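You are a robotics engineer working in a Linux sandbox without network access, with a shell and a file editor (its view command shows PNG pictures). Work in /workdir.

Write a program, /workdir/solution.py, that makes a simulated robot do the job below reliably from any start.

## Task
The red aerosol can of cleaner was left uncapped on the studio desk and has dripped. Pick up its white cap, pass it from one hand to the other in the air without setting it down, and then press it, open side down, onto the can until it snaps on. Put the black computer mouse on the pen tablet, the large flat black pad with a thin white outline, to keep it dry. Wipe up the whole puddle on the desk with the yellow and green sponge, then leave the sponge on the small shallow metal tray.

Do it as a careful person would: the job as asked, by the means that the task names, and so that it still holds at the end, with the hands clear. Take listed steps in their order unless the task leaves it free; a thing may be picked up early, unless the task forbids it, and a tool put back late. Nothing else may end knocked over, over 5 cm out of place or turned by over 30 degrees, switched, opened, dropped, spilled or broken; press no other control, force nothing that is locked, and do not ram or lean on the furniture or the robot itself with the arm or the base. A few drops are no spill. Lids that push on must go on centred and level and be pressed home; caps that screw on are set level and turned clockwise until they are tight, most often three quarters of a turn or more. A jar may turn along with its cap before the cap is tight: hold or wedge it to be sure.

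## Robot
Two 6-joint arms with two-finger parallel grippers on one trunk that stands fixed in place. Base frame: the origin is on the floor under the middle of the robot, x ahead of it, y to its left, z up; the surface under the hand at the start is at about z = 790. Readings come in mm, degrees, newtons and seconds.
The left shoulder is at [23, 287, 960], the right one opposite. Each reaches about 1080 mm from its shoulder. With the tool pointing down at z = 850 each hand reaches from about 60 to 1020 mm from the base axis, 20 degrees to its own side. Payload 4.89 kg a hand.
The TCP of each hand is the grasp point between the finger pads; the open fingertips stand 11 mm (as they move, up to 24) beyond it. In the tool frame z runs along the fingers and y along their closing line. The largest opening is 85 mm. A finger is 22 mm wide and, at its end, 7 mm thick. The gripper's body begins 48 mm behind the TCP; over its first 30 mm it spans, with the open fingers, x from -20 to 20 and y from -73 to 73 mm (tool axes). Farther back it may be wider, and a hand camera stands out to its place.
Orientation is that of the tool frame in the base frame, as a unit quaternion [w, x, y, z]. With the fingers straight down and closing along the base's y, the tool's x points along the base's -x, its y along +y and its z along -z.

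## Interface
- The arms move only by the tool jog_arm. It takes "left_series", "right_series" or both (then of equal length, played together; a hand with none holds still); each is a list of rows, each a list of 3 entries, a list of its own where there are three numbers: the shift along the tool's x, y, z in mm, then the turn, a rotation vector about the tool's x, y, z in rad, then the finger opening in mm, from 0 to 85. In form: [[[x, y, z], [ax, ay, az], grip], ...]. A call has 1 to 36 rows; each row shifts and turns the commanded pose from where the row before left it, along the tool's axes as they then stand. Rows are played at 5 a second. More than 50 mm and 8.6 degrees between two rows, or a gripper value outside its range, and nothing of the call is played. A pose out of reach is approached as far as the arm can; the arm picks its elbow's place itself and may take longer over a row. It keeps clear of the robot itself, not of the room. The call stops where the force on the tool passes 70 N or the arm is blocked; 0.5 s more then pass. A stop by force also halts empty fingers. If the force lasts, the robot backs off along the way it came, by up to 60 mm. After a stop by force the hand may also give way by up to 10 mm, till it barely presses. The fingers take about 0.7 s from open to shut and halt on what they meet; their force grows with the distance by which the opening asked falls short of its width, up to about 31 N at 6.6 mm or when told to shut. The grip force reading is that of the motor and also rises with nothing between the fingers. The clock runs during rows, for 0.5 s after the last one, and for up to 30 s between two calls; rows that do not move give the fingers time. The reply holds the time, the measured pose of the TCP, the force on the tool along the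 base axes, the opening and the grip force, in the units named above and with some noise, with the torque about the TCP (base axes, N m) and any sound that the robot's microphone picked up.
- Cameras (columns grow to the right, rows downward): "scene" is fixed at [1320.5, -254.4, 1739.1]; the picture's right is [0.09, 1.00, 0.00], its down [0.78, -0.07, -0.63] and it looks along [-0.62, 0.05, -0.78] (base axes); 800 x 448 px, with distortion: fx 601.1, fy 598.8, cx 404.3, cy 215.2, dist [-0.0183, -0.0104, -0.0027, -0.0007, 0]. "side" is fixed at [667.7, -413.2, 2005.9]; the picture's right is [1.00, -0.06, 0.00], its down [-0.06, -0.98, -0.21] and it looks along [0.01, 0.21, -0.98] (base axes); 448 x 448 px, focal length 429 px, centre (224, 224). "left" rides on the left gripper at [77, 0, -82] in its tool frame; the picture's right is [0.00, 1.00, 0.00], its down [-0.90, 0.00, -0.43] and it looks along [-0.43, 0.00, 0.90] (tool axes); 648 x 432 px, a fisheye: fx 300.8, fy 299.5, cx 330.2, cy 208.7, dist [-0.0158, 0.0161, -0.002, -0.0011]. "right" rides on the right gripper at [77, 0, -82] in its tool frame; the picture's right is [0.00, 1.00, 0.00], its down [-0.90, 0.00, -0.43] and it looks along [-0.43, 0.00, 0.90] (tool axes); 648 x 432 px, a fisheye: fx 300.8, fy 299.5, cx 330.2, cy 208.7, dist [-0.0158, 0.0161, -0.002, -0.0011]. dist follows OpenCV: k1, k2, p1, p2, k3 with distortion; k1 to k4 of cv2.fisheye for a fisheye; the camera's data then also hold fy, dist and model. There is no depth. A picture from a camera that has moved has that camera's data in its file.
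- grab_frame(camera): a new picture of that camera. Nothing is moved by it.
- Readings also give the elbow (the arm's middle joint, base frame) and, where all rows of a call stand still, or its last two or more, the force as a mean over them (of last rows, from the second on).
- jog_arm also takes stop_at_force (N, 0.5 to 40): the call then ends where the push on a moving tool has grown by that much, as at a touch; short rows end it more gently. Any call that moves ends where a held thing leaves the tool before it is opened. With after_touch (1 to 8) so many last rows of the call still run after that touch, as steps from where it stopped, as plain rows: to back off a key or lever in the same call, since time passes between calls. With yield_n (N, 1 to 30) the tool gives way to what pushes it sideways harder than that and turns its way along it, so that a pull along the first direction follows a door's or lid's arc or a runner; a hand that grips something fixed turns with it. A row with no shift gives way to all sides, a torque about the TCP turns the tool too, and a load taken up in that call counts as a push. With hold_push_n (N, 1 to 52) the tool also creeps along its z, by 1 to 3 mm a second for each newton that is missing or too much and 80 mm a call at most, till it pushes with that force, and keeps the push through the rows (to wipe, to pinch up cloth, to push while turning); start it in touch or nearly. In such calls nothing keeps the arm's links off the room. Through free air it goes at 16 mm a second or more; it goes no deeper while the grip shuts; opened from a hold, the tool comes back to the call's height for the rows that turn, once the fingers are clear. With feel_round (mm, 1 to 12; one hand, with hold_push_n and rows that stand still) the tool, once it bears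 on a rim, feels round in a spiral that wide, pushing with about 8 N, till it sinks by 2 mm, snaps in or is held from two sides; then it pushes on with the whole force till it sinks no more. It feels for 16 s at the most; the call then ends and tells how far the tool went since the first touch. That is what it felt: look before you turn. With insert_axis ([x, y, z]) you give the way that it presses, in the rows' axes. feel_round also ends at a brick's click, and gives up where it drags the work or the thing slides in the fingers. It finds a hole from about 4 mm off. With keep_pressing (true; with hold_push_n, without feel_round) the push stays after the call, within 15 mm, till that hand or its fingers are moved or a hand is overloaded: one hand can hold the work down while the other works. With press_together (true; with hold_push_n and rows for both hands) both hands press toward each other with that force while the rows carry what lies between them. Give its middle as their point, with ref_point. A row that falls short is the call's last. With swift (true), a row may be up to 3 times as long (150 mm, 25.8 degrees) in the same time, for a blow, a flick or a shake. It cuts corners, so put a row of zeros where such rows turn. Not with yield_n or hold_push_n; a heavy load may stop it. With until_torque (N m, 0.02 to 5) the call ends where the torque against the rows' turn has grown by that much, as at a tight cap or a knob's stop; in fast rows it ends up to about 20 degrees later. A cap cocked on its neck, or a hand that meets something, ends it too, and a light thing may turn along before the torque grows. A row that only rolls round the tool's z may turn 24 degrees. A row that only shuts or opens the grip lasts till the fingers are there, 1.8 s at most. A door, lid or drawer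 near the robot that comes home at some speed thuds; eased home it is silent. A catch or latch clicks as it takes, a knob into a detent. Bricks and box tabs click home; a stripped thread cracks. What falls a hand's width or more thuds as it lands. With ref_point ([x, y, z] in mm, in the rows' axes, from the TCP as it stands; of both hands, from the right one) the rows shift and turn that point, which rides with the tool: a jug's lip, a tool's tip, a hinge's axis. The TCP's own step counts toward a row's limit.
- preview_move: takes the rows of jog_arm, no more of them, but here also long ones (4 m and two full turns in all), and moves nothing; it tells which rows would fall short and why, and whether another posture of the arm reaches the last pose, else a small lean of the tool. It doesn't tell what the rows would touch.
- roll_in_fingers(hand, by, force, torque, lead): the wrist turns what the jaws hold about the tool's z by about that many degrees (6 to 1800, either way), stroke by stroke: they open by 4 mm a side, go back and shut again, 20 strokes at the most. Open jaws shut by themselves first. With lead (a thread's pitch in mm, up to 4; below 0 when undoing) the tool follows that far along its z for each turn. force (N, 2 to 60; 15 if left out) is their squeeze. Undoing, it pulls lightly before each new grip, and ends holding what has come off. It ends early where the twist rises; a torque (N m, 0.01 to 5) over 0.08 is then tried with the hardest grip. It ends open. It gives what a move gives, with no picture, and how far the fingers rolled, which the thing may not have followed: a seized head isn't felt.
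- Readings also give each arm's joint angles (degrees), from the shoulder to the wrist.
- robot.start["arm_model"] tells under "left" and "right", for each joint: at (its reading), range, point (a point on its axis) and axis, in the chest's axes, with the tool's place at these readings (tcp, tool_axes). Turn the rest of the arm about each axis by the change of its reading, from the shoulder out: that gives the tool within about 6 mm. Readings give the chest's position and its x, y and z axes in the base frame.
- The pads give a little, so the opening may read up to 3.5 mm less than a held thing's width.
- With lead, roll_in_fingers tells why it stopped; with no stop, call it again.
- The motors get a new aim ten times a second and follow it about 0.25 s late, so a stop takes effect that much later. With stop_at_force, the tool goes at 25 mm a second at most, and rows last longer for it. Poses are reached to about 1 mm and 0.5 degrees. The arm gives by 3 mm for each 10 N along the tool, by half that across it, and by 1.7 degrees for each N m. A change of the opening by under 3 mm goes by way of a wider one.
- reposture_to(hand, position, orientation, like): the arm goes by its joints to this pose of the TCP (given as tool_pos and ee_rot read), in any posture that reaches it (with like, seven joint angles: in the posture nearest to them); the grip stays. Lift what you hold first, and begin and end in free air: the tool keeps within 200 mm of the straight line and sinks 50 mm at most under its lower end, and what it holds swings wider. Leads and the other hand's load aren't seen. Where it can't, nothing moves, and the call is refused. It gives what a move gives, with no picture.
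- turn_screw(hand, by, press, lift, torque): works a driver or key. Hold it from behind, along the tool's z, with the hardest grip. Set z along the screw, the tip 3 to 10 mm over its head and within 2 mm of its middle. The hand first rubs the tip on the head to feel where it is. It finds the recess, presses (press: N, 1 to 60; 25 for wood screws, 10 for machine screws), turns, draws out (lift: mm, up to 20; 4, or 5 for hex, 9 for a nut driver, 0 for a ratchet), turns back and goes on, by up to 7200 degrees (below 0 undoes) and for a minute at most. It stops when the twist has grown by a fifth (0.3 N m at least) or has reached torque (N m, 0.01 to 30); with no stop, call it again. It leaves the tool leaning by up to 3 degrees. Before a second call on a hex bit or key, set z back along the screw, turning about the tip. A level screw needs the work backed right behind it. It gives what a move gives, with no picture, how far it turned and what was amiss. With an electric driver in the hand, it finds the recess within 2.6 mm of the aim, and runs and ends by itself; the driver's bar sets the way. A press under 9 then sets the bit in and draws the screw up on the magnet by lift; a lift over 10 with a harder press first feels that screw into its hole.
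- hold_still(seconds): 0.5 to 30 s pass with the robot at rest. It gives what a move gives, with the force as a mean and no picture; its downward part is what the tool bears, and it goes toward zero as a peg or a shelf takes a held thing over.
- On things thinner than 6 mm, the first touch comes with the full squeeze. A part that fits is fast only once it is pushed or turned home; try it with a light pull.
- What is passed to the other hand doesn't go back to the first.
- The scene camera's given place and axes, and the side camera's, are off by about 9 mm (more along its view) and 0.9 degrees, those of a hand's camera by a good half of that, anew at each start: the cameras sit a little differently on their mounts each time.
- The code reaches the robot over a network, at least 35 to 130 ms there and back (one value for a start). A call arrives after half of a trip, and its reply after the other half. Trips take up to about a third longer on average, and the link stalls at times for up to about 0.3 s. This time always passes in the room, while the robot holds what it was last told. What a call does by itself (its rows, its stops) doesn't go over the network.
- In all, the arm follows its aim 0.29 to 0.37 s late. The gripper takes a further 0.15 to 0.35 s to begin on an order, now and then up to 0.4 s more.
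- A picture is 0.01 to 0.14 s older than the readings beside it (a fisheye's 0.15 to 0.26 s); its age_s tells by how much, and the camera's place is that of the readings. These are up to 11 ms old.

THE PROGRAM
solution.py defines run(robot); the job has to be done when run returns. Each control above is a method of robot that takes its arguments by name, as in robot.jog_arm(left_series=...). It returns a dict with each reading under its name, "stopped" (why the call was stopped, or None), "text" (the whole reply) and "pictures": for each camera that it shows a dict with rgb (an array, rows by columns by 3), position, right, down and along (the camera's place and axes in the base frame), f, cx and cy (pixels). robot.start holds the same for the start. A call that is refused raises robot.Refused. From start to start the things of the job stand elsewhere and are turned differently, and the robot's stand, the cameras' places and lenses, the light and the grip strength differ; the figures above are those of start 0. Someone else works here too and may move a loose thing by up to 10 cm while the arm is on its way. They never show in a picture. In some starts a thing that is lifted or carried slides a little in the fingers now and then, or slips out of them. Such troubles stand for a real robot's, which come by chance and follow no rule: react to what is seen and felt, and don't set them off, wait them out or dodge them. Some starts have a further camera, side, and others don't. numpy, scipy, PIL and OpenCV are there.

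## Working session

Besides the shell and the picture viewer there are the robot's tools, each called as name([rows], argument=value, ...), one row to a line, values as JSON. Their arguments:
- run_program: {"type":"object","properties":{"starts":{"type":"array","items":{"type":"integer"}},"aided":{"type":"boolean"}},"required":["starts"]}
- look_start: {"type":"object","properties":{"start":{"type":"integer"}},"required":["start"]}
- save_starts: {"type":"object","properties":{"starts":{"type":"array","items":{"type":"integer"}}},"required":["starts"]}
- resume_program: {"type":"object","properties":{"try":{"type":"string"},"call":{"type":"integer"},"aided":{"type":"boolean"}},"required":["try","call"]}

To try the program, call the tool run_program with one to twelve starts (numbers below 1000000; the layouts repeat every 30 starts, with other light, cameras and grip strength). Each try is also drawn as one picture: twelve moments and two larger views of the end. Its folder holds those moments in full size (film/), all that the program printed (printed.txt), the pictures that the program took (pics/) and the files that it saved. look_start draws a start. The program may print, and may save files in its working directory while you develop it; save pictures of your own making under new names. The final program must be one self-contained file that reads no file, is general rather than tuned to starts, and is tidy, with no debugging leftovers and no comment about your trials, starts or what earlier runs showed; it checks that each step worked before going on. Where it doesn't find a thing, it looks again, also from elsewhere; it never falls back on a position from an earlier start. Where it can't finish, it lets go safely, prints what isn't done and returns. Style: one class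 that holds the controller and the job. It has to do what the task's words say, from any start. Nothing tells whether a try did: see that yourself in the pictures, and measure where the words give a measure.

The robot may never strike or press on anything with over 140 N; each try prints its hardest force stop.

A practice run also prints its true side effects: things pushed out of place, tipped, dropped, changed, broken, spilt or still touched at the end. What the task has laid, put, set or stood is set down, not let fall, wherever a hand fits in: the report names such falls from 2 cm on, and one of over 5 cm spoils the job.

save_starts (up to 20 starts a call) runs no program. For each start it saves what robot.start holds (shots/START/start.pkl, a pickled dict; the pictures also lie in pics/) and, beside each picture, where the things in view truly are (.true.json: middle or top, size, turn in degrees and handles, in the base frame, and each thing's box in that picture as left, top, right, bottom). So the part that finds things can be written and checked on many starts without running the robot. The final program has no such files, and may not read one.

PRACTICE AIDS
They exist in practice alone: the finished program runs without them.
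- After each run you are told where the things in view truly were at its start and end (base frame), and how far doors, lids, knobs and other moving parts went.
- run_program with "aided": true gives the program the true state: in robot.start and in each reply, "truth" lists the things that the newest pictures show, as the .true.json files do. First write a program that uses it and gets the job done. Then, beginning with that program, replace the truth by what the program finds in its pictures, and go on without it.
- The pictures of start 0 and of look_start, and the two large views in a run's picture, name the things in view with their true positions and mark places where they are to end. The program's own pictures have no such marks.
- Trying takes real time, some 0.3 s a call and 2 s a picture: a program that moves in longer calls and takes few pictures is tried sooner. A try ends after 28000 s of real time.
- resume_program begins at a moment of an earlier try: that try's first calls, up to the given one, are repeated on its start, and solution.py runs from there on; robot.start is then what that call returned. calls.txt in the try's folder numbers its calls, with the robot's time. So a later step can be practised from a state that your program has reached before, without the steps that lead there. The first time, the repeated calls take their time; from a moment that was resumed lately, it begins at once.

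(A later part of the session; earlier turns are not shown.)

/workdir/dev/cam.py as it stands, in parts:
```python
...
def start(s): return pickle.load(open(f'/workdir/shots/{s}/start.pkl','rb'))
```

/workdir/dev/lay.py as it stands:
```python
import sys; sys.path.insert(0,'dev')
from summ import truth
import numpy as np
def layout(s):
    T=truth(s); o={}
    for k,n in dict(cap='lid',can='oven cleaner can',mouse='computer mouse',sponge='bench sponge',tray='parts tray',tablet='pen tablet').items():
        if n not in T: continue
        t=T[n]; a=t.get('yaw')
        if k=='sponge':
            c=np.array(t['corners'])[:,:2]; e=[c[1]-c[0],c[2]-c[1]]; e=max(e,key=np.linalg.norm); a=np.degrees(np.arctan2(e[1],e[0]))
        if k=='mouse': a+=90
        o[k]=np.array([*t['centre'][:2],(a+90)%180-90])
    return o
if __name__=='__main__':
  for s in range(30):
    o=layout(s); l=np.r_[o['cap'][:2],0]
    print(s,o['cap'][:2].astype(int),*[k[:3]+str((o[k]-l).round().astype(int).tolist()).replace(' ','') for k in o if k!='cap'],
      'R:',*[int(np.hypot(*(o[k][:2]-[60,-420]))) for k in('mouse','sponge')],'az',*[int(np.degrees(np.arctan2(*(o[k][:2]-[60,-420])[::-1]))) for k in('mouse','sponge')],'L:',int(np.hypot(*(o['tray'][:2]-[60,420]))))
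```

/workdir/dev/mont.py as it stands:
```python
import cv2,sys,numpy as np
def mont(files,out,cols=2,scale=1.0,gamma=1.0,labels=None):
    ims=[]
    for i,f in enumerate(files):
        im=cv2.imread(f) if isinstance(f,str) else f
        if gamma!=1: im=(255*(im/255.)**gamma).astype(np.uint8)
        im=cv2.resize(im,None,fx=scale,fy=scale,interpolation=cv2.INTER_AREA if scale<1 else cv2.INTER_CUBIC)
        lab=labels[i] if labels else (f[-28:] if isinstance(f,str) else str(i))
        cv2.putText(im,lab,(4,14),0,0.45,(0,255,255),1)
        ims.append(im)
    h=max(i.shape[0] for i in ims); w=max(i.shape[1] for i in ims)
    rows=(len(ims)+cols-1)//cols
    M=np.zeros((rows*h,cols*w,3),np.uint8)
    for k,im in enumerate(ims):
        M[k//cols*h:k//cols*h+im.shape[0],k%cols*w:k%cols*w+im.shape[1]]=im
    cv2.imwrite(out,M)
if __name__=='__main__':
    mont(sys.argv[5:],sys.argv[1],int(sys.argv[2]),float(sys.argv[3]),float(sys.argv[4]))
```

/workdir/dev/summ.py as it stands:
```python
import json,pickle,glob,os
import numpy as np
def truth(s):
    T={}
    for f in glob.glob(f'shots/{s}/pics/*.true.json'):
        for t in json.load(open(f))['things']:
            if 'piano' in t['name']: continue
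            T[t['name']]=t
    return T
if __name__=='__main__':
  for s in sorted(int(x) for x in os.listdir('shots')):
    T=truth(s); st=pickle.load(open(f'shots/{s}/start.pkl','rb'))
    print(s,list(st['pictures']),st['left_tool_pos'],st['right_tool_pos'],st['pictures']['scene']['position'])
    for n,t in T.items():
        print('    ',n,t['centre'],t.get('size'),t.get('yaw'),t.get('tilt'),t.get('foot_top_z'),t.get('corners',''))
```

View /workdir/dev/m1.png

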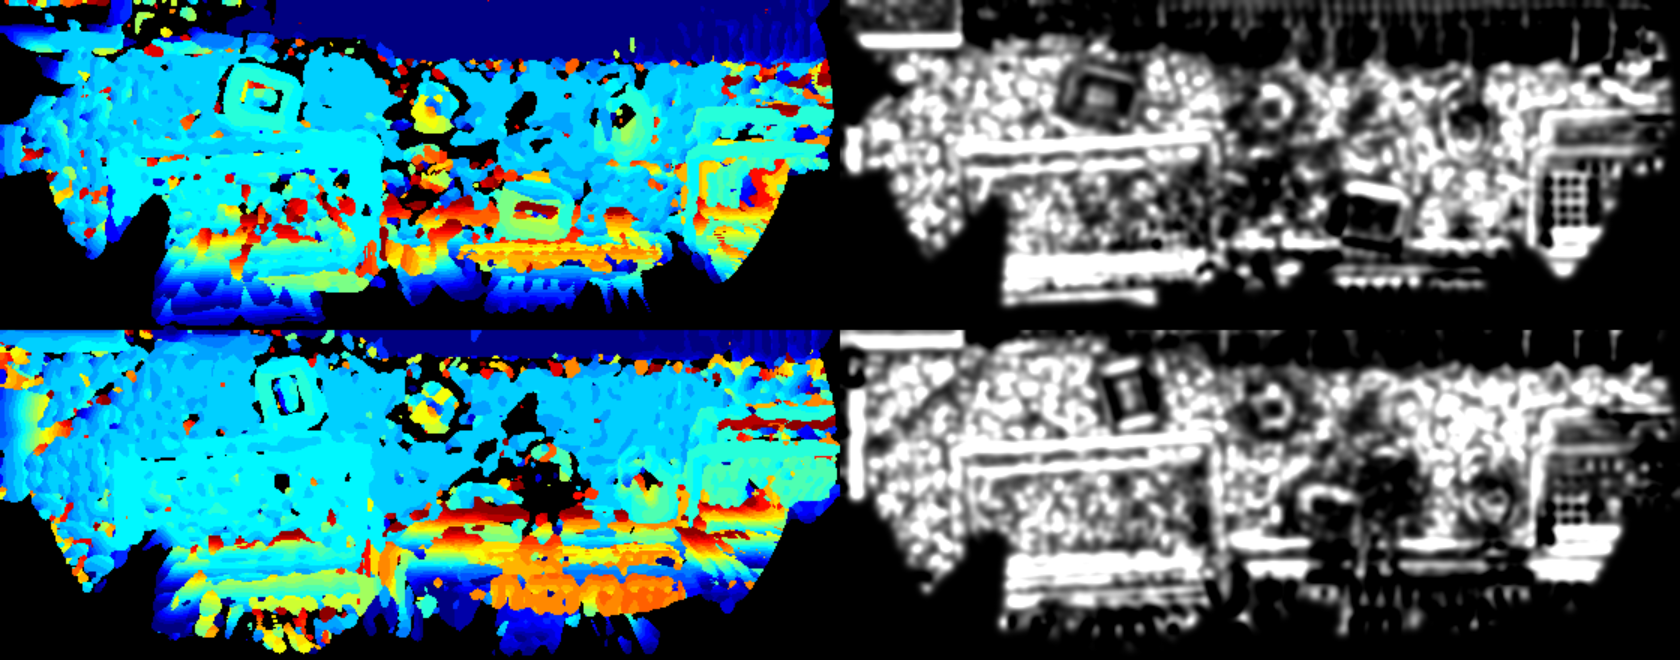

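```bash
cd /workdir; cat > dev/p_head.py <<'EOF'
"""Caps the spray can, moves the mouse onto the pen tablet, wipes up the puddle and puts the sponge on its tray.

Lengths are in mm and angles in degrees, in the base frame. A pose of a hand is
(x, y, z, yaw, pitch, roll): at pitch 0 the fingers point down and close across the yaw
direction, and a positive pitch tips them toward it.
"""
import itertools

import cv2
import numpy as np
from scipy import fft, ndimage, optimize
from scipy.spatial.transform import Rotation

SIDE = {'left': 1, 'right': -1}
DESK = 790.0
WORKSPACE = (380.0, 1000.0, -880.0, 520.0)
SIZE = {'cap': (57, 57, 52), 'can': (57, 57, 195), 'mouse': (118, 74, 42), 'sponge': (90, 60, 32),
        'tray': (94, 70, 14), 'tablet': (430, 205, 8)}


class DeskJob:
    """The controller, the vision and the steps of the job."""

    def __init__(self, robot):
        self.robot = robot
        self.state = robot.start
        self.mount = {hand: np.zeros(6) for hand in SIDE}

    @staticmethod
    def axes(pose):
        pose = np.asarray(pose, float)
        angles = np.stack([pose[..., 3], pose[..., 5], 180 - pose[..., 4]], -1)
        return Rotation.from_euler('ZXY', angles.reshape(-1, 3), degrees=True).as_matrix().reshape(*pose.shape[:-1], 3, 3)

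    def measured(self, hand):
        w, x, y, z = self.state[hand + '_ee_rot']
        return np.array(self.state[hand + '_tool_pos'], float), Rotation.from_quat([x, y, z, w]).as_matrix()

    @staticmethod
    def fingertip(opening):
        """How far the fingertips stand beyond the grasp point."""
        return np.interp(opening, (0, 30, 58, 74, 85), (24, 23.5, 19.5, 15, 11))

    @staticmethod
    def box(x, y, z, step=16):
        """Points on the faces of a box with these ranges."""
        lines = [np.linspace(a, b, int(abs(b - a) / step) + 2) for a, b in (x, y, z)]
        points = np.stack(np.meshgrid(*lines, indexing='ij'), -1)
        face = np.ones(points.shape[:3], bool)
        face[1:-1, 1:-1, 1:-1] = False
        return points[face]

    def finger_parts(self, opening):
        """Pad, knuckle and linkage of both fingers as points in the tool frame."""
        half, tip = opening / 2, self.fingertip(opening)
        parts = [self.box((-11, 11), (half, half + 8), (tip - 38, tip)),
                 self.box((-19, 19), (half - 4, half + 25), (tip - 60, tip - 40)),
                 self.box((-20, 20), (max(half - 22, 0), 63 + opening / 8.5), (-90, tip - 62), 22)]
        return parts + [part * (1, -1, 1) for part in parts]
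EOF
cat > dev/p_cam.py <<'EOF'

    # Cameras

    def make_view(self, hand, picture):
        """A picture with its camera's data and a mask of the pixels that the hand does not cover."""
        view = dict(picture, hand=hand, axes=np.array([picture[k] for k in ('right', 'down', 'along')], float))
        rgb = picture['rgb'].astype(np.float32)
        view['log'] = np.log(rgb + 12)
        view['grey'] = np.log(rgb.mean(2) + 12)
        rows, columns = np.indices(rgb.shape[:2])
        clear = (np.hypot(columns - picture['cx'], rows - picture['cy']) < picture['f']).astype(np.uint8)
        position, axes = self.measured(hand)
        for part in self.finger_parts(self.state[hand + '_opening']):
            hull = cv2.convexHull(self.project(view, position + part @ axes.T).astype(np.int32))
            cv2.fillConvexPoly(clear, hull, 0)
        clear[-25:] = 0
        view['clear'] = cv2.erode(clear, np.ones((15, 15), np.uint8), borderValue=0).astype(np.float32)
        return view

    def eye(self, view, mount=None):
        """The camera's place and axes, corrected for how it really sits on its mount."""
        mount = self.mount[view['hand']] if mount is None else mount
        turn = Rotation.from_rotvec(mount[3:], degrees=True).as_matrix()
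        return view['position'] + mount[:3] @ view['axes'], turn @ view['axes']

    def project(self, view, points):
        position, axes = self.eye(view)
        local = (points - position) @ axes.T
        radius = np.hypot(local[..., 0], local[..., 1]) + 1e-9
        angle = np.minimum(np.arctan2(radius, local[..., 2]), 1.6)
        scale = angle * np.polyval([*view['dist'][::-1], 1], angle ** 2) / radius
        return local[..., :2] * scale[..., None] * (view['f'], view['fy']) + (view['cx'], view['cy'])

    @staticmethod
    def grid(area, z, step):
        x, y = np.meshgrid(np.arange(area[0], area[1], step), np.arange(area[2], area[3], step), indexing='ij')
        return np.stack([x, y, np.full_like(x, z, float)], -1)

    def top_view(self, view, layer, grid, steepest=50):
        """A layer of a view drawn onto a level grid, and a weight that falls as the view gets slanted."""
        pixels = self.project(view, grid).astype(np.float32)
        ray = grid - self.eye(view)[0]
        slant = np.degrees(np.arctan2(np.hypot(ray[..., 0], ray[..., 1]), -ray[..., 2]))
        weight = cv2.remap(view['clear'], pixels, None, cv2.INTER_NEAREST) * np.clip((steepest - slant) / 15, 0, 1)
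        return cv2.remap(view[layer], pixels, None, cv2.INTER_LINEAR, borderMode=cv2.BORDER_REPLICATE), weight

    def track(self, views):
        """Desk features seen in two views: the views' numbers and the two rays in the cameras' axes."""
        step, window = 1.25, (19, 19)
        grid = self.grid(WORKSPACE, DESK, step)
        tops = []
        for view in views:
            top, weight = self.top_view(view, 'grey', grid)
            top = cv2.GaussianBlur(top, (0, 0), 1) - cv2.GaussianBlur(top, (0, 0), 5)
            top /= np.sqrt(cv2.GaussianBlur(top * top, (0, 0), 6) + 0.022 ** 2)
            tops.append((np.clip(128 + 45 * top, 0, 255).astype(np.uint8),
                         cv2.erode((weight > 0.2).astype(np.uint8), np.ones(window, np.uint8))))
        pairs, rays = [], []
        for i, j in itertools.combinations(range(len(views)), 2):
            first = cv2.goodFeaturesToTrack(tops[i][0], 400, 0.05, 7, mask=tops[i][1] & tops[j][1], blockSize=11)
            if first is None:
                continue
            second = cv2.calcOpticalFlowPyrLK(tops[i][0], tops[j][0], first, None, winSize=window, maxLevel=2)[0]
            for a, b in zip(first[:, 0], second[:, 0]):
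                patches = [cv2.getRectSubPix(tops[k][0], window, p.tolist()) for k, p in ((i, a), (j, b))]
                if cv2.matchTemplate(*patches, cv2.TM_CCOEFF_NORMED)[0, 0] > 0.8:
                    pairs.append((i, j))
                    rays.append([axes @ (grid[0, 0] + (p[1] * step, p[0] * step, 0) - position)
                                 for (position, axes), p in ((self.eye(views[i]), a), (self.eye(views[j]), b))])
        rays = np.array(rays).reshape(-1, 2, 3)
        return np.array(pairs, int).reshape(-1, 2), rays / np.linalg.norm(rays, axis=2, keepdims=True)

    def calibrate(self, views):
        """Finds how both cameras sit on their mounts: rays to one feature must meet, mostly on the desk."""
        pairs, rays = self.track(views)
        if len(pairs) < 100:
            return

        def meet(x):
            mounts = dict(zip(SIDE, x.reshape(2, 6)))
            positions, axes = map(np.array, zip(*(self.eye(view, mounts[view['hand']]) for view in views)))
            a, b = np.einsum('nkij,nki->knj', axes[pairs], rays)
            base, normal = positions[pairs[:, 1]] - positions[pairs[:, 0]], np.cross(a, b)
            parallax = np.linalg.norm(normal, axis=1) + 1e-6
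            reach = np.sum(np.cross(base, b) * normal, 1) / parallax ** 2
            return np.sum(base * normal, 1) / parallax, positions[pairs[:, 0], 2] + reach * a[:, 2] - DESK, parallax

        def residuals(x, scale, on_desk):
            gap, height, parallax = meet(x)
            errors = np.r_[gap[parallax_ok], (height * parallax)[on_desk]] / scale
            return np.r_[scale * np.sign(errors) * np.sqrt(np.log1p(errors ** 2)), x / np.tile([3, 3, 3, .4, .4, .4], 2)]

        x = np.concatenate([self.mount[hand] for hand in SIDE])
        parallax_ok = meet(x)[2] > 0.15
        on_desk = np.zeros(len(pairs), bool)
        for scale in (3, 1, 0.7, 0.7):
            x = optimize.least_squares(residuals, x, args=(scale, on_desk)).x
            if scale <= 1:
                gap, height, _ = meet(x)
                good = parallax_ok & (abs(gap) < 1.5)
                level = max(np.arange(-5, 4, 0.5), key=lambda h: np.sum(good & (abs(height - h) < 2)))
                on_desk = good & (abs(height - level) < 3.5)
        self.mount = dict(zip(SIDE, x.reshape(2, 6)))
EOF
cat > dev/off.py <<'EOF'
import sys,pickle,time,types,os,glob,json; sys.path.insert(0,'/workdir/dev')
import numpy as np, cv2
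np.set_printoptions(suppress=True, precision=2, linewidth=200)
from scipy.spatial.transform import Rotation
from mont import mont
from lay import layout
def module(parts=None):
    src=''.join(open(f'/workdir/dev/p_{p}.py').read() for p in (parts or ['head','cam','find','plan','move','job']) if os.path.exists(f'/workdir/dev/p_{p}.py'))
    open('/workdir/dev/built.py','w').write(src)
    import built; return built
B=module()
def job(start): return B.DeskJob(types.SimpleNamespace(start=start))
def survey(s,run='008'):
    L=pickle.load(open(f'/workdir/runs/{run}_start{s}/log.pkl','rb'))
    j=job(L[0]['r']); V=[]
    for e in L:
        if e['cam'] not in('left','right'): V.append(None); continue
        j.state=e['r']; V.append(j.make_view(e['cam'],e['pic']))
    f=f'/tmp/mount{run}_{s}.pkl'
    if os.path.exists(f): j.mount=pickle.load(open(f,'rb'))
    else:
        t=time.time(); j.calibrate([v for v in V if v]); pickle.dump(j.mount,open(f,'wb')); print(s,j.mount,time.time()-t)
    return j,V,L
def shot(s):
    st=pickle.load(open(f'/workdir/shots/{s}/start.pkl','rb')); j=job(st)
    return j,[j.make_view(h,st['pictures'][h]) for h in('left','right')]
def fused(j,V,area,z,step,steep=50):
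    g=j.grid(area,z,step); A=0;W=0
    for v in V:
        o,w=j.top_view(v,'rgb',g,steep); A=A+o*w[...,None]; W=W+w
    return (A/np.maximum(W,1e-3)[...,None]).astype(np.uint8)[...,::-1].copy()
def gam(im,g=.6): return (255*(im/255.)**g).astype(np.uint8)
EOF
cat > /tmp/t.py <<'EOF'
from off import *
ims=[]
for s in (5,9,22,26):
    j,V,L=survey(s)
    if s==5:
        lid=L[-1]['truth']['lid']['centre']
        for v in V[4:6]:
            im=v['rgb'][...,::-1].copy(); im[v['clear']==0]//=2; im[...,2][v['clear']==0]+=60; ims.append(im)
        for z in (790,854):
            im=gam(fused(j,V,(lid[0]-120,lid[0]+330,lid[1]-100,lid[1]+548),z,1))
            for x in range(-100,330,50): cv2.line(im,(0,x+120),(15,x+120),(0,255,255)); cv2.putText(im,str(x),(18,x+124),0,.4,(0,255,255))
            ims.append(im)
mont(ims,'dev/m1.png',2,1.0)
EOF
PYTHONPATH=dev python /tmp/t.py
```

```text
Traceback (most recent call last):
  File "/tmp/t.py", line 1, in <module>
    from off import *
  File "/workdir/dev/off.py", line 2, in <module>
    import numpy as np, cv2
ModuleNotFoundError: No module named 'cv2'
```

View /workdir/dev/m1.png

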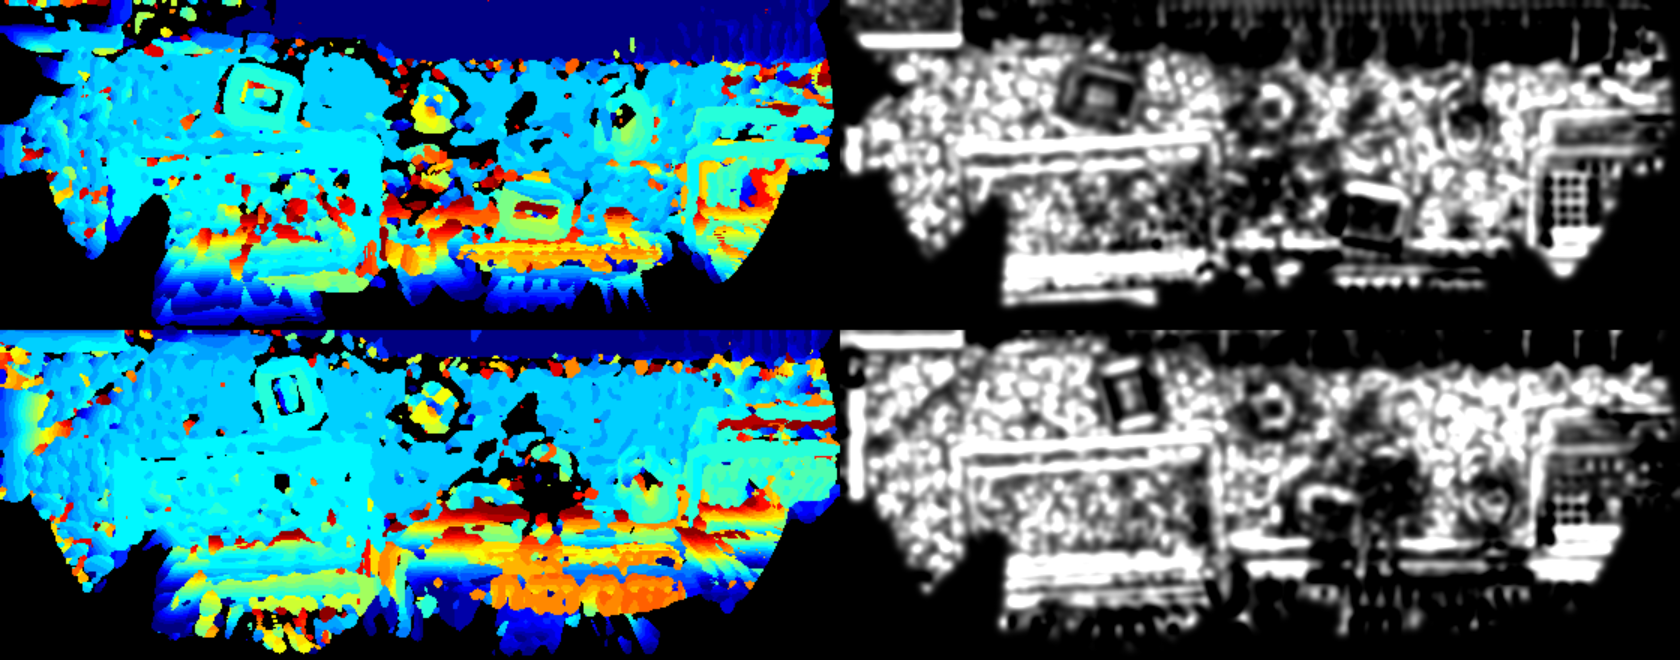

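```bash
cd /workdir; cp /tmp/t.py dev/t.py; python dev/t.py
```

```text
5 {'left': array([-5.63, -2.25,  4.38, -0.13,  0.35, -0.23]), 'right': array([ 0.11, -2.09, -4.24,  0.27,  0.37,  0.09])} 6.34900164604187
9 {'left': array([-1.12,  0.42,  0.18, -0.3 ,  0.19, -0.07]), 'right': array([-3.04, -1.99,  5.98, -0.3 , -0.98, -0.07])} 5.3330464363098145
22 {'left': array([-1.92,  4.1 ,  1.6 ,  0.19,  0.08,  0.01]), 'right': array([-2.3 , -2.14, -9.4 , -0.43,  0.77, -0.15])} 5.822770118713379
26 {'left': array([-3.29,  2.58, -0.57,  0.  ,  0.01,  0.39]), 'right': array([-6.7 , -1.34, -4.97, -0.51, -0.26, -0.02])} 5.921722888946533
```

View /workdir/dev/m1.png

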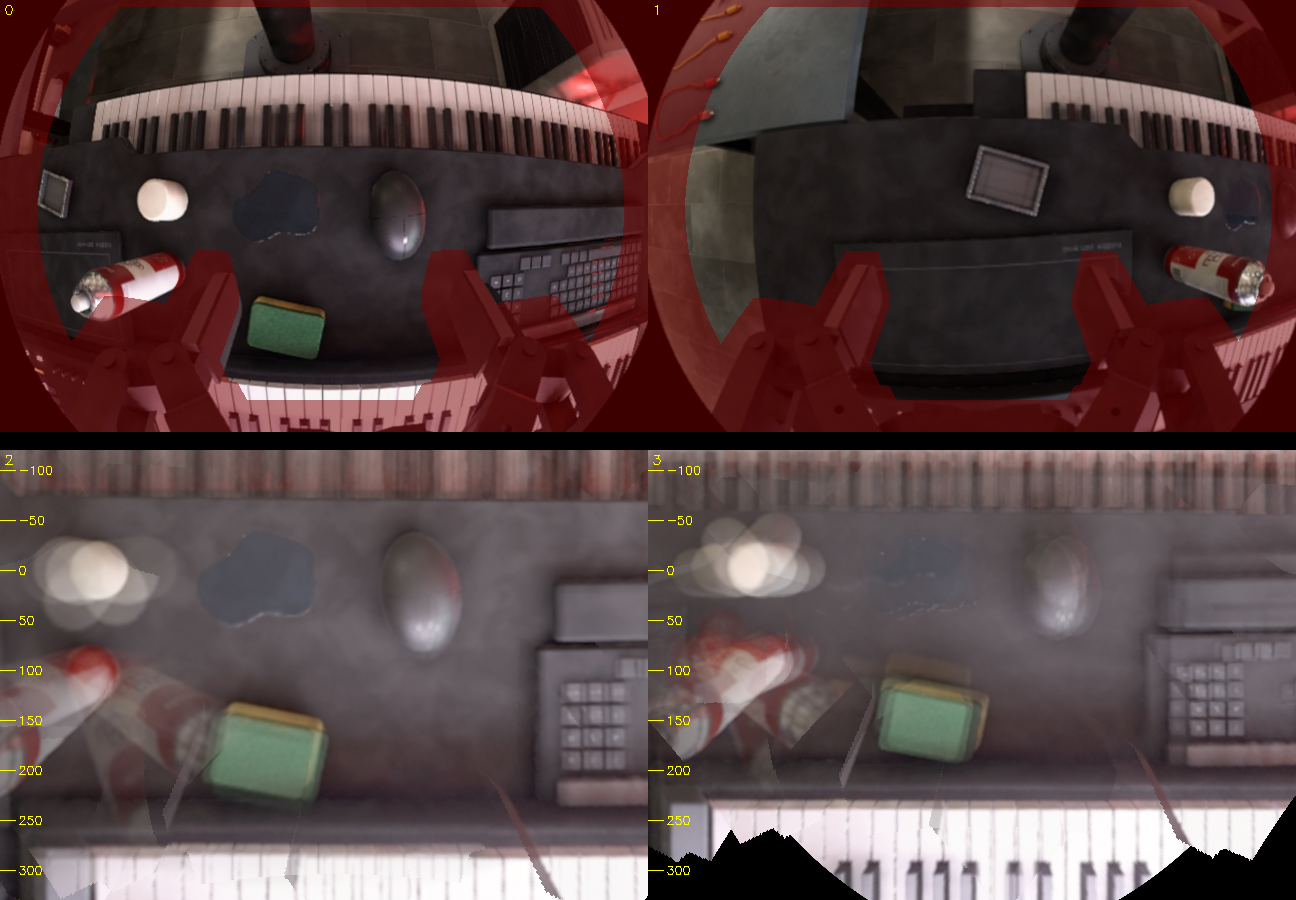

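```bash
cd /workdir; sed -i 's/np.ones((15, 15), np.uint8), borderValue=0/np.ones((25, 25), np.uint8), borderValue=0/; s/clear\[-25:\] = 0/clear[-20:] = 0/' dev/p_cam.py; cat > dev/t.py <<'EOF'
from off import *
def local(j,V,p,z,hx,hy,step,steep=45):
    g=j.grid((-hy,hy,-hx,hx),0,step); a=np.radians(p[2]); u=np.array([np.cos(a),np.sin(a),0]); w=np.array([np.sin(a),-np.cos(a),0])
    g=g[...,1:2]*u+g[...,0:1]*w+(p[0],p[1],z); A=0;W=0
    for v in V:
        o,wt=j.top_view(v,'rgb',g,steep); A=A+o*wt[...,None]; W=W+wt
    return (A/np.maximum(W,1e-3)[...,None])
rows=[]
for s in (9,22,26):
    j,V,L=survey(s); o=layout(s)
    t=local(j,V,o['tablet'],798,240,120,.5); g=t.mean(2)
    def peaks(p,h):
        from scipy.signal import find_peaks
        p=p-cv2.GaussianBlur(p[None],(0,0),8)[0]; i,_=find_peaks(p,prominence=3); return [(k*.5-h,round(p[k],1)) for k in i]
    print(s,'tab long',*[f'{a:.1f}:{b}' for a,b in peaks(g[160:320].mean(0),240)],'short',*[f'{a:.1f}:{b}' for a,b in peaks(g[:,300:660].mean(1),120)])
    r=local(j,V,o['tray'],804,60,60,.5); g=r.mean(2)
    print(s,'tray long',*[f'{a:.1f}:{b}' for a,b in peaks(g[90:150].mean(0),60)],'short',*[f'{a:.1f}:{b}' for a,b in peaks(g[:,80:160].mean(1),60)])
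    m=local(j,V,o['mouse'],806,80,60,.5).astype(np.uint8); m=gam(m); cv2.ellipse(m,(160,120),(118,74),0,0,90,(255,255,0)); cv2.ellipse(m,(160,120),(118,74),0,180,270,(255,255,0))
    rows.append(np.hstack([gam(cv2.resize(t,None,fx=.5,fy=.5).astype(np.uint8)),gam(r.astype(np.uint8)),m])[...,::-1])
cv2.imwrite('dev/m1.png',np.vstack(rows))
EOF
python dev/t.py
```

```text
9 tab long -212.0:3.6 -187.0:10.0 -69.5:0.4 190.0:6.9 210.5:2.0 short -99.5:4.7 -64.0:10.5 33.5:0.3 86.0:9.2 99.5:3.3
9 tray long -43.5:23.6 -31.0:3.0 46.0:27.3 short -32.5:36.9 -18.0:2.7 32.5:32.9
22 tab long -212.5:3.1 -188.5:6.3 140.0:2.9 187.0:9.2 210.0:3.4 short -99.0:3.9 -85.0:7.2 65.0:10.9 98.5:4.5
22 tray long -45.0:21.2 -33.5:2.8 31.5:2.7 44.0:24.1 short -34.0:24.9 -23.5:2.9 19.5:3.6 31.0:30.0
26 tab long -213.5:3.5 -188.5:6.9 134.0:2.4 187.0:7.3 210.0:2.5 short -99.0:3.2 -85.5:6.3 65.0:9.2 98.5:4.2
26 tray long -42.5:34.6 -33.0:3.0 33.0:2.9 46.0:34.2 short -33.0:24.0 -20.5:3.4 20.5:2.4 32.0:19.4
```

View /workdir/dev/m1.png

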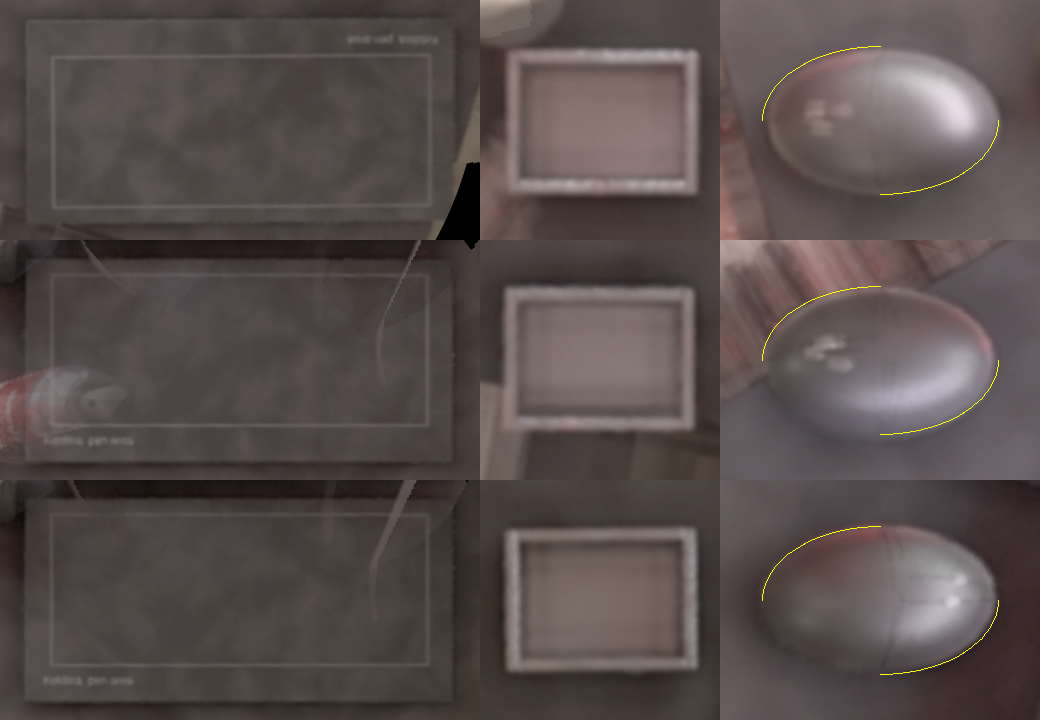

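```bash
cd /workdir; cat > dev/t.py <<'EOF'
from off import *
ims=[]
for s,run in ((0,'003'),(7,'005'),(0,'007')):
    L=pickle.load(open(f'runs/{run}_start{s}/log.pkl','rb'))
    print(run,[(i,e['cam'][0],e['tag'],np.round(e['pic']['position']).astype(int).tolist()) for i,e in enumerate(L)])
j,V,L=survey(22)
for v in (V[5],V[4]):
    im=gam(v['rgb'][...,::-1]); c,_=cv2.findContours(v['clear'].astype(np.uint8),cv2.RETR_LIST,1); cv2.drawContours(im,c,-1,(0,255,0)); ims.append(im)
# side views of the mouse
for s,i in ((5,1),(9,5),(26,5),(5,3)):
    j,V,L=survey(s); v=V[i]; m=layout(s)['mouse']; e=j.eye(v)[0]; c=np.array([m[0],m[1],811]); d=(c-e)/np.linalg.norm(c-e); r=np.cross(d,[0,0,1]); r/=np.linalg.norm(r); u=np.cross(d,r)
    a,b=np.meshgrid(np.arange(-81,81,.5),np.arange(-54,54,.5)); px=j.project(v,c+a[...,None]*r+b[...,None]*u).astype(np.float32)
    im=gam(cv2.remap(v['rgb'],px,None,cv2.INTER_CUBIC)[...,::-1]); ims.append(im)
cv2.imwrite('dev/m1.png',np.vstack([np.hstack(ims[:2]),np.hstack(ims[2:])]))
EOF
python dev/t.py
```

```text
003 [(0, 'l', '', [524, 201, 1181]), (1, 'r', '', [523, -349, 1180]), (2, 'l', '', [561, 134, 1181]), (3, 'r', '', [562, -283, 1181]), (4, 'l', '', [561, 267, 1182]), (5, 'r', '', [562, -416, 1182]), (6, 'l', '', [565, 200, 1206]), (7, 'r', '', [566, -350, 1206]), (8, 'l', 'mouse', [494, 169, 980]), (9, 'r', 'tray', [513, -432, 982]), (10, 'l', 'sponge', [695, 186, 1012]), (11, 'r', 'tablet', [713, -442, 1080]), (12, 'l', 'puddle', [553, 20, 1012]), (13, 'r', 'can', [696, -81, 1132]), (14, 'r', 'can', [560, -218, 1022]), (15, 's', '', [1320, -254, 1739]), (16, 's', '', [668, -413, 2006])]
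005 [(0, 'r', 'over mouse', [502, 340, 971]), (1, 'r', 'at mouse', [502, 340, 890]), (2, 'r', 'held', [502, 340, 950]), (3, 'r', 'held', [663, -390, 1121]), (4, 'r', 'put', [663, -390, 1133]), (5, 'r', 'over sponge', [721, -17, 969]), (6, 'r', 'at sponge', [720, -19, 904]), (7, 's', 'before', [1103, -566, 1788]), (8, 'r', 'before', [564, -48, 930]), (9, 'r', 'pass1', [564, 42, 1050]), (10, 's', 'pass1', [1103, -566, 1788]), (11, 'r', 'pass2', [616, 42, 1049]), (12, 's', 'pass2', [1103, -566, 1788]), (13, 'r', 'tray', [494, -125, 932]), (14, 'r', 'tray', [494, -125, 1024]), (15, 'r', 'puddle', [512, 69, 1131]), (16, 's', 'end', [1103, -566, 1788])]
007 [(0, 'l', 'hand', [605, -58, 1150]), (1, 'r', 'pre', [469, -190, 966]), (2, 'r', 'in', [549, -159, 966]), (3, 'l', 'in', [605, -58, 1150]), (4, 's', 'in', [1320, -254, 1739]), (5, 's', 'in', [668, -413, 2006]), (6, 'r', 'own', [548, -160, 966]), (7, 'l', 'above', [603, -58, 1220]), (8, 'r', 'above can', [689, -113, 950]), (9, 'l', 'above can', [775, 104, 1174]), (10, 'r', '(0, 0, 0)', [693, -115, 901]), (11, 'r', '(3, 0, 0)', [697, -115, 902]), (12, 'r', '(0, 5, 0)', [696, -109, 902]), (13, 'r', '(-7, 0, 0)', [685, -112, 917]), (14, 'r', '(0, -10, 0)', [694, -122, 916]), (15, 'r', '(0, 0, 6)', [704, -111, 900]), (16, 'r', '(0, 0, -12)', [681, -119, 926])]
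```

View /workdir/dev/m1.png

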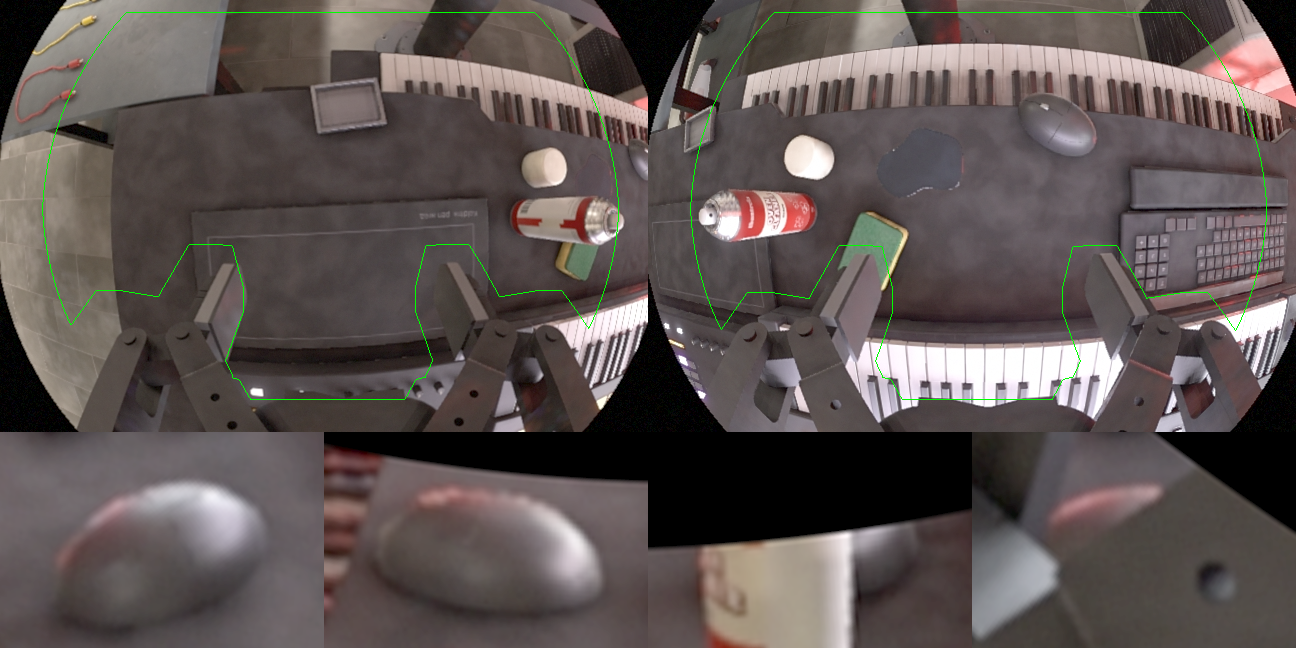

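```bash
cd /workdir; python - <<'EOF'
import re
s=open('dev/p_cam.py').read()
old=s[s.index("    def make_view"):s.index("    def eye")]
new='''    def make_view(self, hand, picture):
        """A picture with its camera's data and the hand's own place in it."""
        view = dict(picture, hand=hand, axes=np.array([picture[k] for k in ('right', 'down', 'along')], float))
        rgb = picture['rgb'].astype(np.float32)
        position, axes = self.measured(hand)
        view.update(log=np.log(rgb + 12), grey=np.log(rgb.mean(2) + 12),
                    hidden=[position + part @ axes.T for part in self.finger_parts(self.state[hand + '_opening'])])
        self.mask(view)
        return view

    def mask(self, view):
        """Marks the pixels that the hand does not cover."""
        rows, columns = np.indices(view['grey'].shape)
        clear = (np.hypot(columns - view['cx'], rows - view['cy']) < 1.05 * view['f']).astype(np.uint8)
        for part in view['hidden']:
            cv2.fillConvexPoly(clear, cv2.convexHull(self.project(view, part).astype(np.int32)), 0)
        clear[-25:] = 0
        view['clear'] = cv2.erode(clear, np.ones((17, 17), np.uint8)).astype(np.float32)

'''
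s=s.replace(old,new)
s=s.replace("""        self.mount = dict(zip(SIDE, x.reshape(2, 6)))
""","""        self.mount = dict(zip(SIDE, x.reshape(2, 6)))
        for view in views:
            self.mask(view)
""")
open('dev/p_cam.py','w').write(s)
s=open('dev/off.py').read()
s=s.replace("if os.path.exists(f): j.mount=pickle.load(open(f,'rb'))","if os.path.exists(f): j.mount=pickle.load(open(f,'rb')); [j.mask(v) for v in V if v]")
open('dev/off.py','w').write(s)
EOF
cat > dev/p_find.py <<'EOF'

    # Finding things

    @staticmethod
    def outline(name):
        """Points and normals, as complex numbers, of the edges by which a flat thing is known; and their height."""
        if name == 'mouse':
            turn = np.linspace(0, 2 * np.pi, 96, endpoint=False)
            normals = 37 * np.cos(turn) + 59j * np.sin(turn)
            return 59 * np.cos(turn) + 37j * np.sin(turn), normals / abs(normals), MZ
        rectangles, height = {'tray': (((47, 35), (42, 30)), 14), 'sponge': (((45, 30),), 30),
                              'tablet': (((190, 77), (186, 73)), 8)}[name]
        points, normals = [], []
        for a, b in rectangles:
            for normal, out, along in ((1, a, b), (1j, b, a), (-1, a, b), (-1j, b, a)):
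                side = normal * (out + 1j * np.linspace(4 - along, along - 4, int(along / 1.5)))
                points.append(side)
                normals.append(np.full(len(side), normal))
        return np.concatenate(points), np.concatenate(normals), height

    def edge_field(self, views, grid, step, steepest):
        """The edges' directions, as doubled angles, weighted by how clear they are; and where anything is seen."""
        total, weights = 0, 0
        for view in views:
            top, weight = self.top_view(view, 'log', grid, steepest)
            dx, dy = np.gradient(cv2.GaussianBlur(top, (0, 0), SG / step), step, axis=(0, 1))
            slope = dx + 1j * dy
            total = total + weight * np.mean(slope ** 2, 2) / (np.mean(abs(slope) ** 2, 2) + CC ** 2)
            weights = weights + weight
        return total / np.maximum(weights, 0.3), np.minimum(weights / 0.3, 1)

    def match_outline(self, name, views, area, base=DESK, count=4):
        """The best places (score, x, y, yaw) for a thing's outline within an area."""
        points, normals, height = self.outline(name)
        size, step = abs(points).max(), 1.5
        grid = self.grid(np.add(area, np.array([-1, 1, -1, 1]) * (size + 6)), base + height, step)
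        field, seen = self.edge_field(views, grid, step, ST)
        coarse = ndimage.gaussian_filter(field, 1.2)[::2, ::2].astype(np.complex64)
        shape = [fft.next_fast_len(n) for n in coarse.shape]
        spectrum = fft.fft2(coarse, shape)
        yaws = np.arange(0, np.pi, 7 / size)
        scores = []
        for turn in np.exp(1j * yaws):
            kernel = np.zeros(shape, np.complex64)
            cells = np.round(points * turn / (2 * step))
            np.add.at(kernel, (cells.real.astype(int), cells.imag.astype(int)), (normals * turn) ** 2)
            scores.append(fft.ifft2(spectrum * fft.fft2(kernel).conj()).real[:coarse.shape[0], :coarse.shape[1]])
        best, which = np.max(scores, 0), np.argmax(scores, 0)
        x, y = grid[::2, ::2, 0], grid[::2, ::2, 1]
        best[(x < area[0]) | (x > area[1]) | (y < area[2]) | (y > area[3])] = -np.inf

        def sample(layer, place):
            turn = np.exp(1j * place[2] / size)
            cells = (points * turn + complex(*(place[:2] - grid[0, 0, :2]))) / step
            return ndimage.map_coordinates(layer, [cells.real, cells.imag], order=1), normals * turn

        def misfit(place):
            edges, turned = sample(field, place)
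            return -np.mean((edges * turned.conj() ** 2).real)

        found = []
        for _ in range(count):
            cell = np.unravel_index(best.argmax(), best.shape)
            start = np.array([x[cell], y[cell], yaws[which[cell]] * size])
            best[np.hypot(x - start[0], y - start[1]) < 25] = -np.inf
            fit = optimize.minimize(misfit, start, method='Nelder-Mead', options=dict(
                initial_simplex=start + 2 * np.eye(4, 3), xatol=0.1, fatol=1e-3))
            score = -fit.fun / max(sample(seen, fit.x)[0].mean(), 0.7)
            found.append(np.array([score, *fit.x[:2], np.degrees(fit.x[2] / size)]))
        return sorted(found, key=lambda place: -place[0])
EOF
cat > dev/t.py <<'EOF'
from off import *
B.ST=50;B.SG=1.5;B.CC=.01;B.MZ=8
def rep(F,t):
    d=[np.hypot(*(f[1:3]-t[:2])) for f in F]; k=int(np.argmin(d)); f=F[k]
    other=max([g[0] for g,q in zip(F,d) if q>20],default=0)
    return f'{f[0]:.2f}/{other:.2f} [{f[1]-t[0]:.1f} {f[2]-t[1]:.1f} {(f[3]-t[2]+90)%180-90:.1f}]'
S={s:survey(s) for s in (5,9,22,26)}
for z in (2,6,10,14,18):
    B.MZ=z; print(z,[rep(j.match_outline('mouse',V,(layout(s)['mouse'][0]-50,layout(s)['mouse'][0]+50,layout(s)['mouse'][1]-50,layout(s)['mouse'][1]+50)),layout(s)['mouse']) for s,(j,V,L) in S.items()])
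B.MZ=8
for n in ('mouse','tray','tablet','sponge'):
    t=time.time(); print(n,[rep(j.match_outline(n,V,B.WORKSPACE),layout(s)[n]) for s,(j,V,L) in S.items()],time.time()-t)
EOF
python dev/t.py
```

```text
2 ['0.62/0.36 [-3.9 -0.8 9.6]', '0.66/0.37 [-0.2 -1.3 -1.6]', '0.72/0.45 [0.5 1.9 2.7]', '0.63/0.45 [-7.3 2.7 5.0]']
6 ['0.66/0.35 [-6.2 -0.1 10.5]', '0.71/0.37 [0.2 -1.1 -0.4]', '0.77/0.36 [1.2 0.9 3.5]', '0.62/0.45 [2.4 2.6 5.9]']
10 ['0.70/0.34 [-6.4 -0.9 9.5]', '0.75/0.39 [0.7 -0.9 -1.8]', '0.76/0.29 [1.9 0.2 2.8]', '0.72/0.44 [0.3 2.2 1.4]']
14 ['0.71/0.33 [-7.6 -2.1 9.3]', '0.75/0.39 [1.1 -0.9 -0.9]', '0.73/0.29 [2.5 -1.4 6.8]', '0.75/0.45 [-0.3 1.4 0.4]']
18 ['0.70/0.32 [-9.2 -3.1 8.6]', '0.70/0.39 [-2.8 -0.4 3.9]', '0.69/0.29 [2.9 -2.8 7.6]', '0.75/0.44 [-1.5 1.0 -0.1]']
mouse ['0.68/0.56 [-6.7 -0.7 9.6]', '0.74/0.54 [0.3 -1.0 -1.0]', '0.78/0.54 [1.5 0.5 3.9]', '0.70/0.55 [2.1 3.8 -1.9]'] 8.399492502212524
tray ['0.94/0.65 [-0.2 -0.8 -0.3]', '0.92/0.65 [0.6 -0.6 -0.2]', '0.92/0.64 [0.6 0.7 -0.2]', '0.95/0.65 [0.4 1.0 0.6]'] 7.244314908981323
tablet ['0.79/0.64 [10.0 -1.2 -0.0]', '0.91/0.73 [-10.2 -4.6 0.3]', '0.84/0.66 [9.9 1.1 -0.0]', '0.85/0.66 [10.1 1.3 0.0]'] 15.860255718231201
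sponge ['0.92/0.75 [1.4 -0.8 -0.3]', '0.93/0.65 [1.7 -0.5 0.0]', '0.81/0.68 [1.4 0.0 -0.2]', '0.81/0.75 [1.1 1.2 -0.9]'] 5.9489076137542725
```

```bash
cd /workdir; cat > dev/t.py <<'EOF'
from off import *
def loc(j,v,p,z,step=.75):
    g=j.grid((-60,60,-81,81),0,step); a=np.radians(p[2]); u=np.array([np.cos(a),np.sin(a),0]); w=np.array([np.sin(a),-np.cos(a),0])
    g=g[...,1:2]*u+g[...,0:1]*w+(p[0],p[1],z)
    top,wt=j.top_view(v,'log',g,80)
    im=np.clip((top-np.median(top))*130+100,0,255).astype(np.uint8)[...,::-1]
    b=cv2.GaussianBlur(top,(0,0),1.0/step)-cv2.GaussianBlur(top,(0,0),3/step)
    dx,dy=np.gradient(b,step,axis=(0,1)); m=np.sqrt((dx*dx+dy*dy).mean(2))
    e=cv2.cvtColor(np.clip(m*255/.03,0,255).astype(np.uint8),cv2.COLOR_GRAY2BGR)
    for a in range(0,360,15): cv2.circle(e,(int(108+59/step*np.cos(np.radians(a))),int(80+37/step*np.sin(np.radians(a)))),1,(0,0,255),-1)
    return np.vstack([im,e])
ims=[]
for s,i in ((5,2),(5,4),(9,2),(22,2),(22,4),(26,2),(26,4)):
    j,V,L=survey(s); ims.append(loc(j,V[i],layout(s)['mouse'],800))
j,V,L=survey(0,'003'); ims.append(loc(j,V[8],layout(0)['mouse'],800)); ims.append(loc(j,V[6],layout(0)['mouse'],800))
L=pickle.load(open('runs/005_start7/log.pkl','rb')); j=job(L[0]['r']); ims.append(loc(j,j.make_view('right',L[0]['pic']),layout(7)['mouse'],800))
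mont(ims,'dev/m1.png',5,1.2)
EOF
python dev/t.py
```

```text
0 {'left': array([ 3.07, -0.41, -4.02, -0.28, -0.95, -0.35]), 'right': array([ 1.47, -5.66, -5.56,  0.5 , -0.23, -0.13])} 9.372851133346558
```

View /workdir/dev/m1.png

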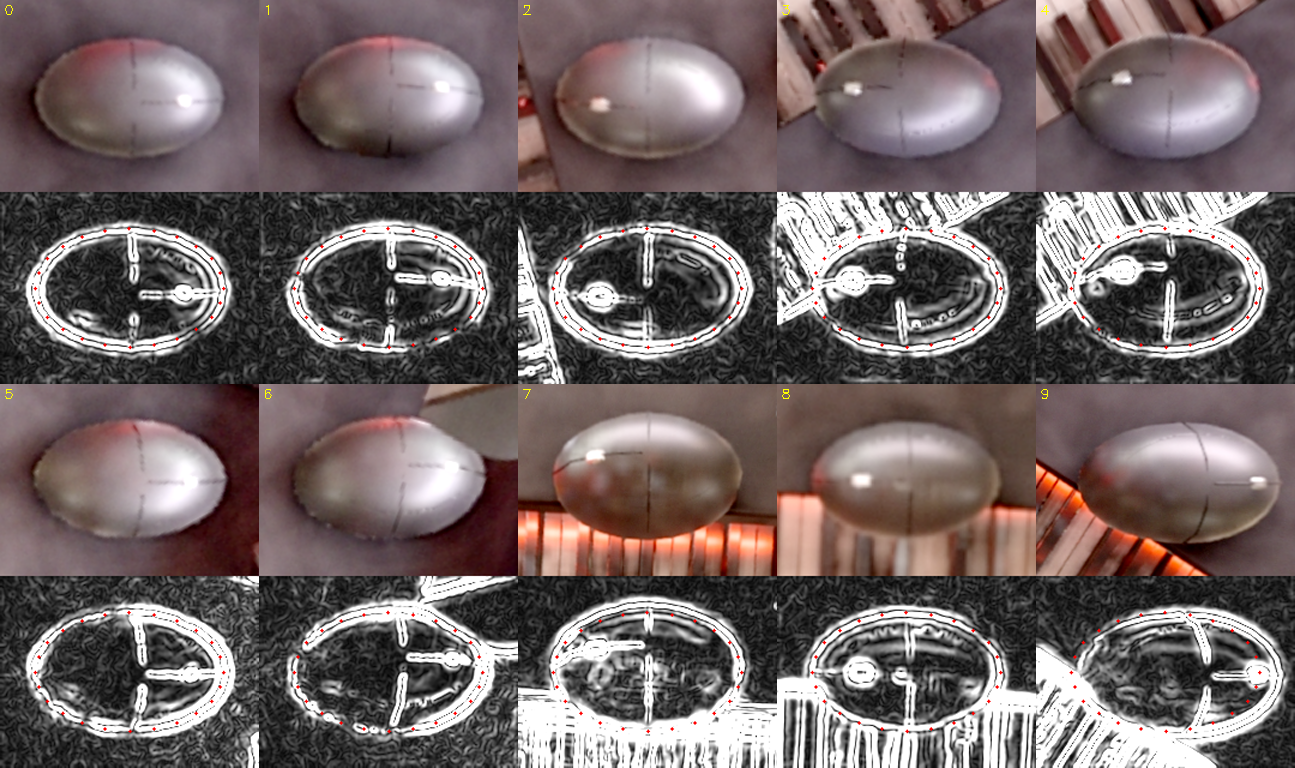

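```bash
cd /workdir; cat > dev/t.py <<'EOF'
from off import *
def side(j,v,c,hx,hz,step=.4):
    e=j.eye(v)[0]; d=(c-e)*(1,1,0); d/=np.linalg.norm(d); r=np.cross(d,[0,0,1])
    a,b=np.meshgrid(np.arange(-hx,hx,step),np.arange(hz[1],hz[0],-step)); px=j.project(v,np.r_[c[:2],0]+a[...,None]*r+b[...,None]*np.array([0,0,1.])).astype(np.float32)
    im=gam(cv2.remap(v['rgb'],px,None,cv2.INTER_CUBIC)[...,::-1],.8)
    for z in range(int(hz[0]),int(hz[1]),10): y=int((hz[1]-z)/step); cv2.line(im,(0,y),(6,y),(0,255,255)); cv2.putText(im,str(z-790),(7,y+4),0,.3,(0,255,255))
    for x in range(-30,31,10): cv2.line(im,(int((x+hx)/step),0),(int((x+hx)/step),6),(0,255,255))
    return im
j,V,L=survey(0,'003'); m=j.mount
L7=pickle.load(open('runs/007_start0/log.pkl','rb')); V7=[]
for e in L7:
    j.state=e['r']; V7.append(j.make_view(e['cam'],e['pic']) if e['cam'] in m else None)
c=np.array(L7[8]['truth']['oven cleaner can']['centre']); print(c,L7[8]['truth']['lid'])
ims=[side(j,V[14],c,50,(780,1070)),side(j,V7[8],c,50,(780,1070)),side(j,V7[9],c,50,(780,1070)),side(j,V7[10],c,50,(780,1070)),side(j,V[12],c,50,(780,1070))]
cv2.imwrite('dev/m1.png',np.hstack(ims))
EOF
python dev/t.py
```

```text
[773. -84. 887.] {'name': 'lid', 'centre': [771.0, -83.0, 1029.0], 'size': [57.0, 57.0, 52.0], 'yaw': -178.0, 'tilt': 0, 'foot_top_z': [1003.0, 1056.0]}
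```

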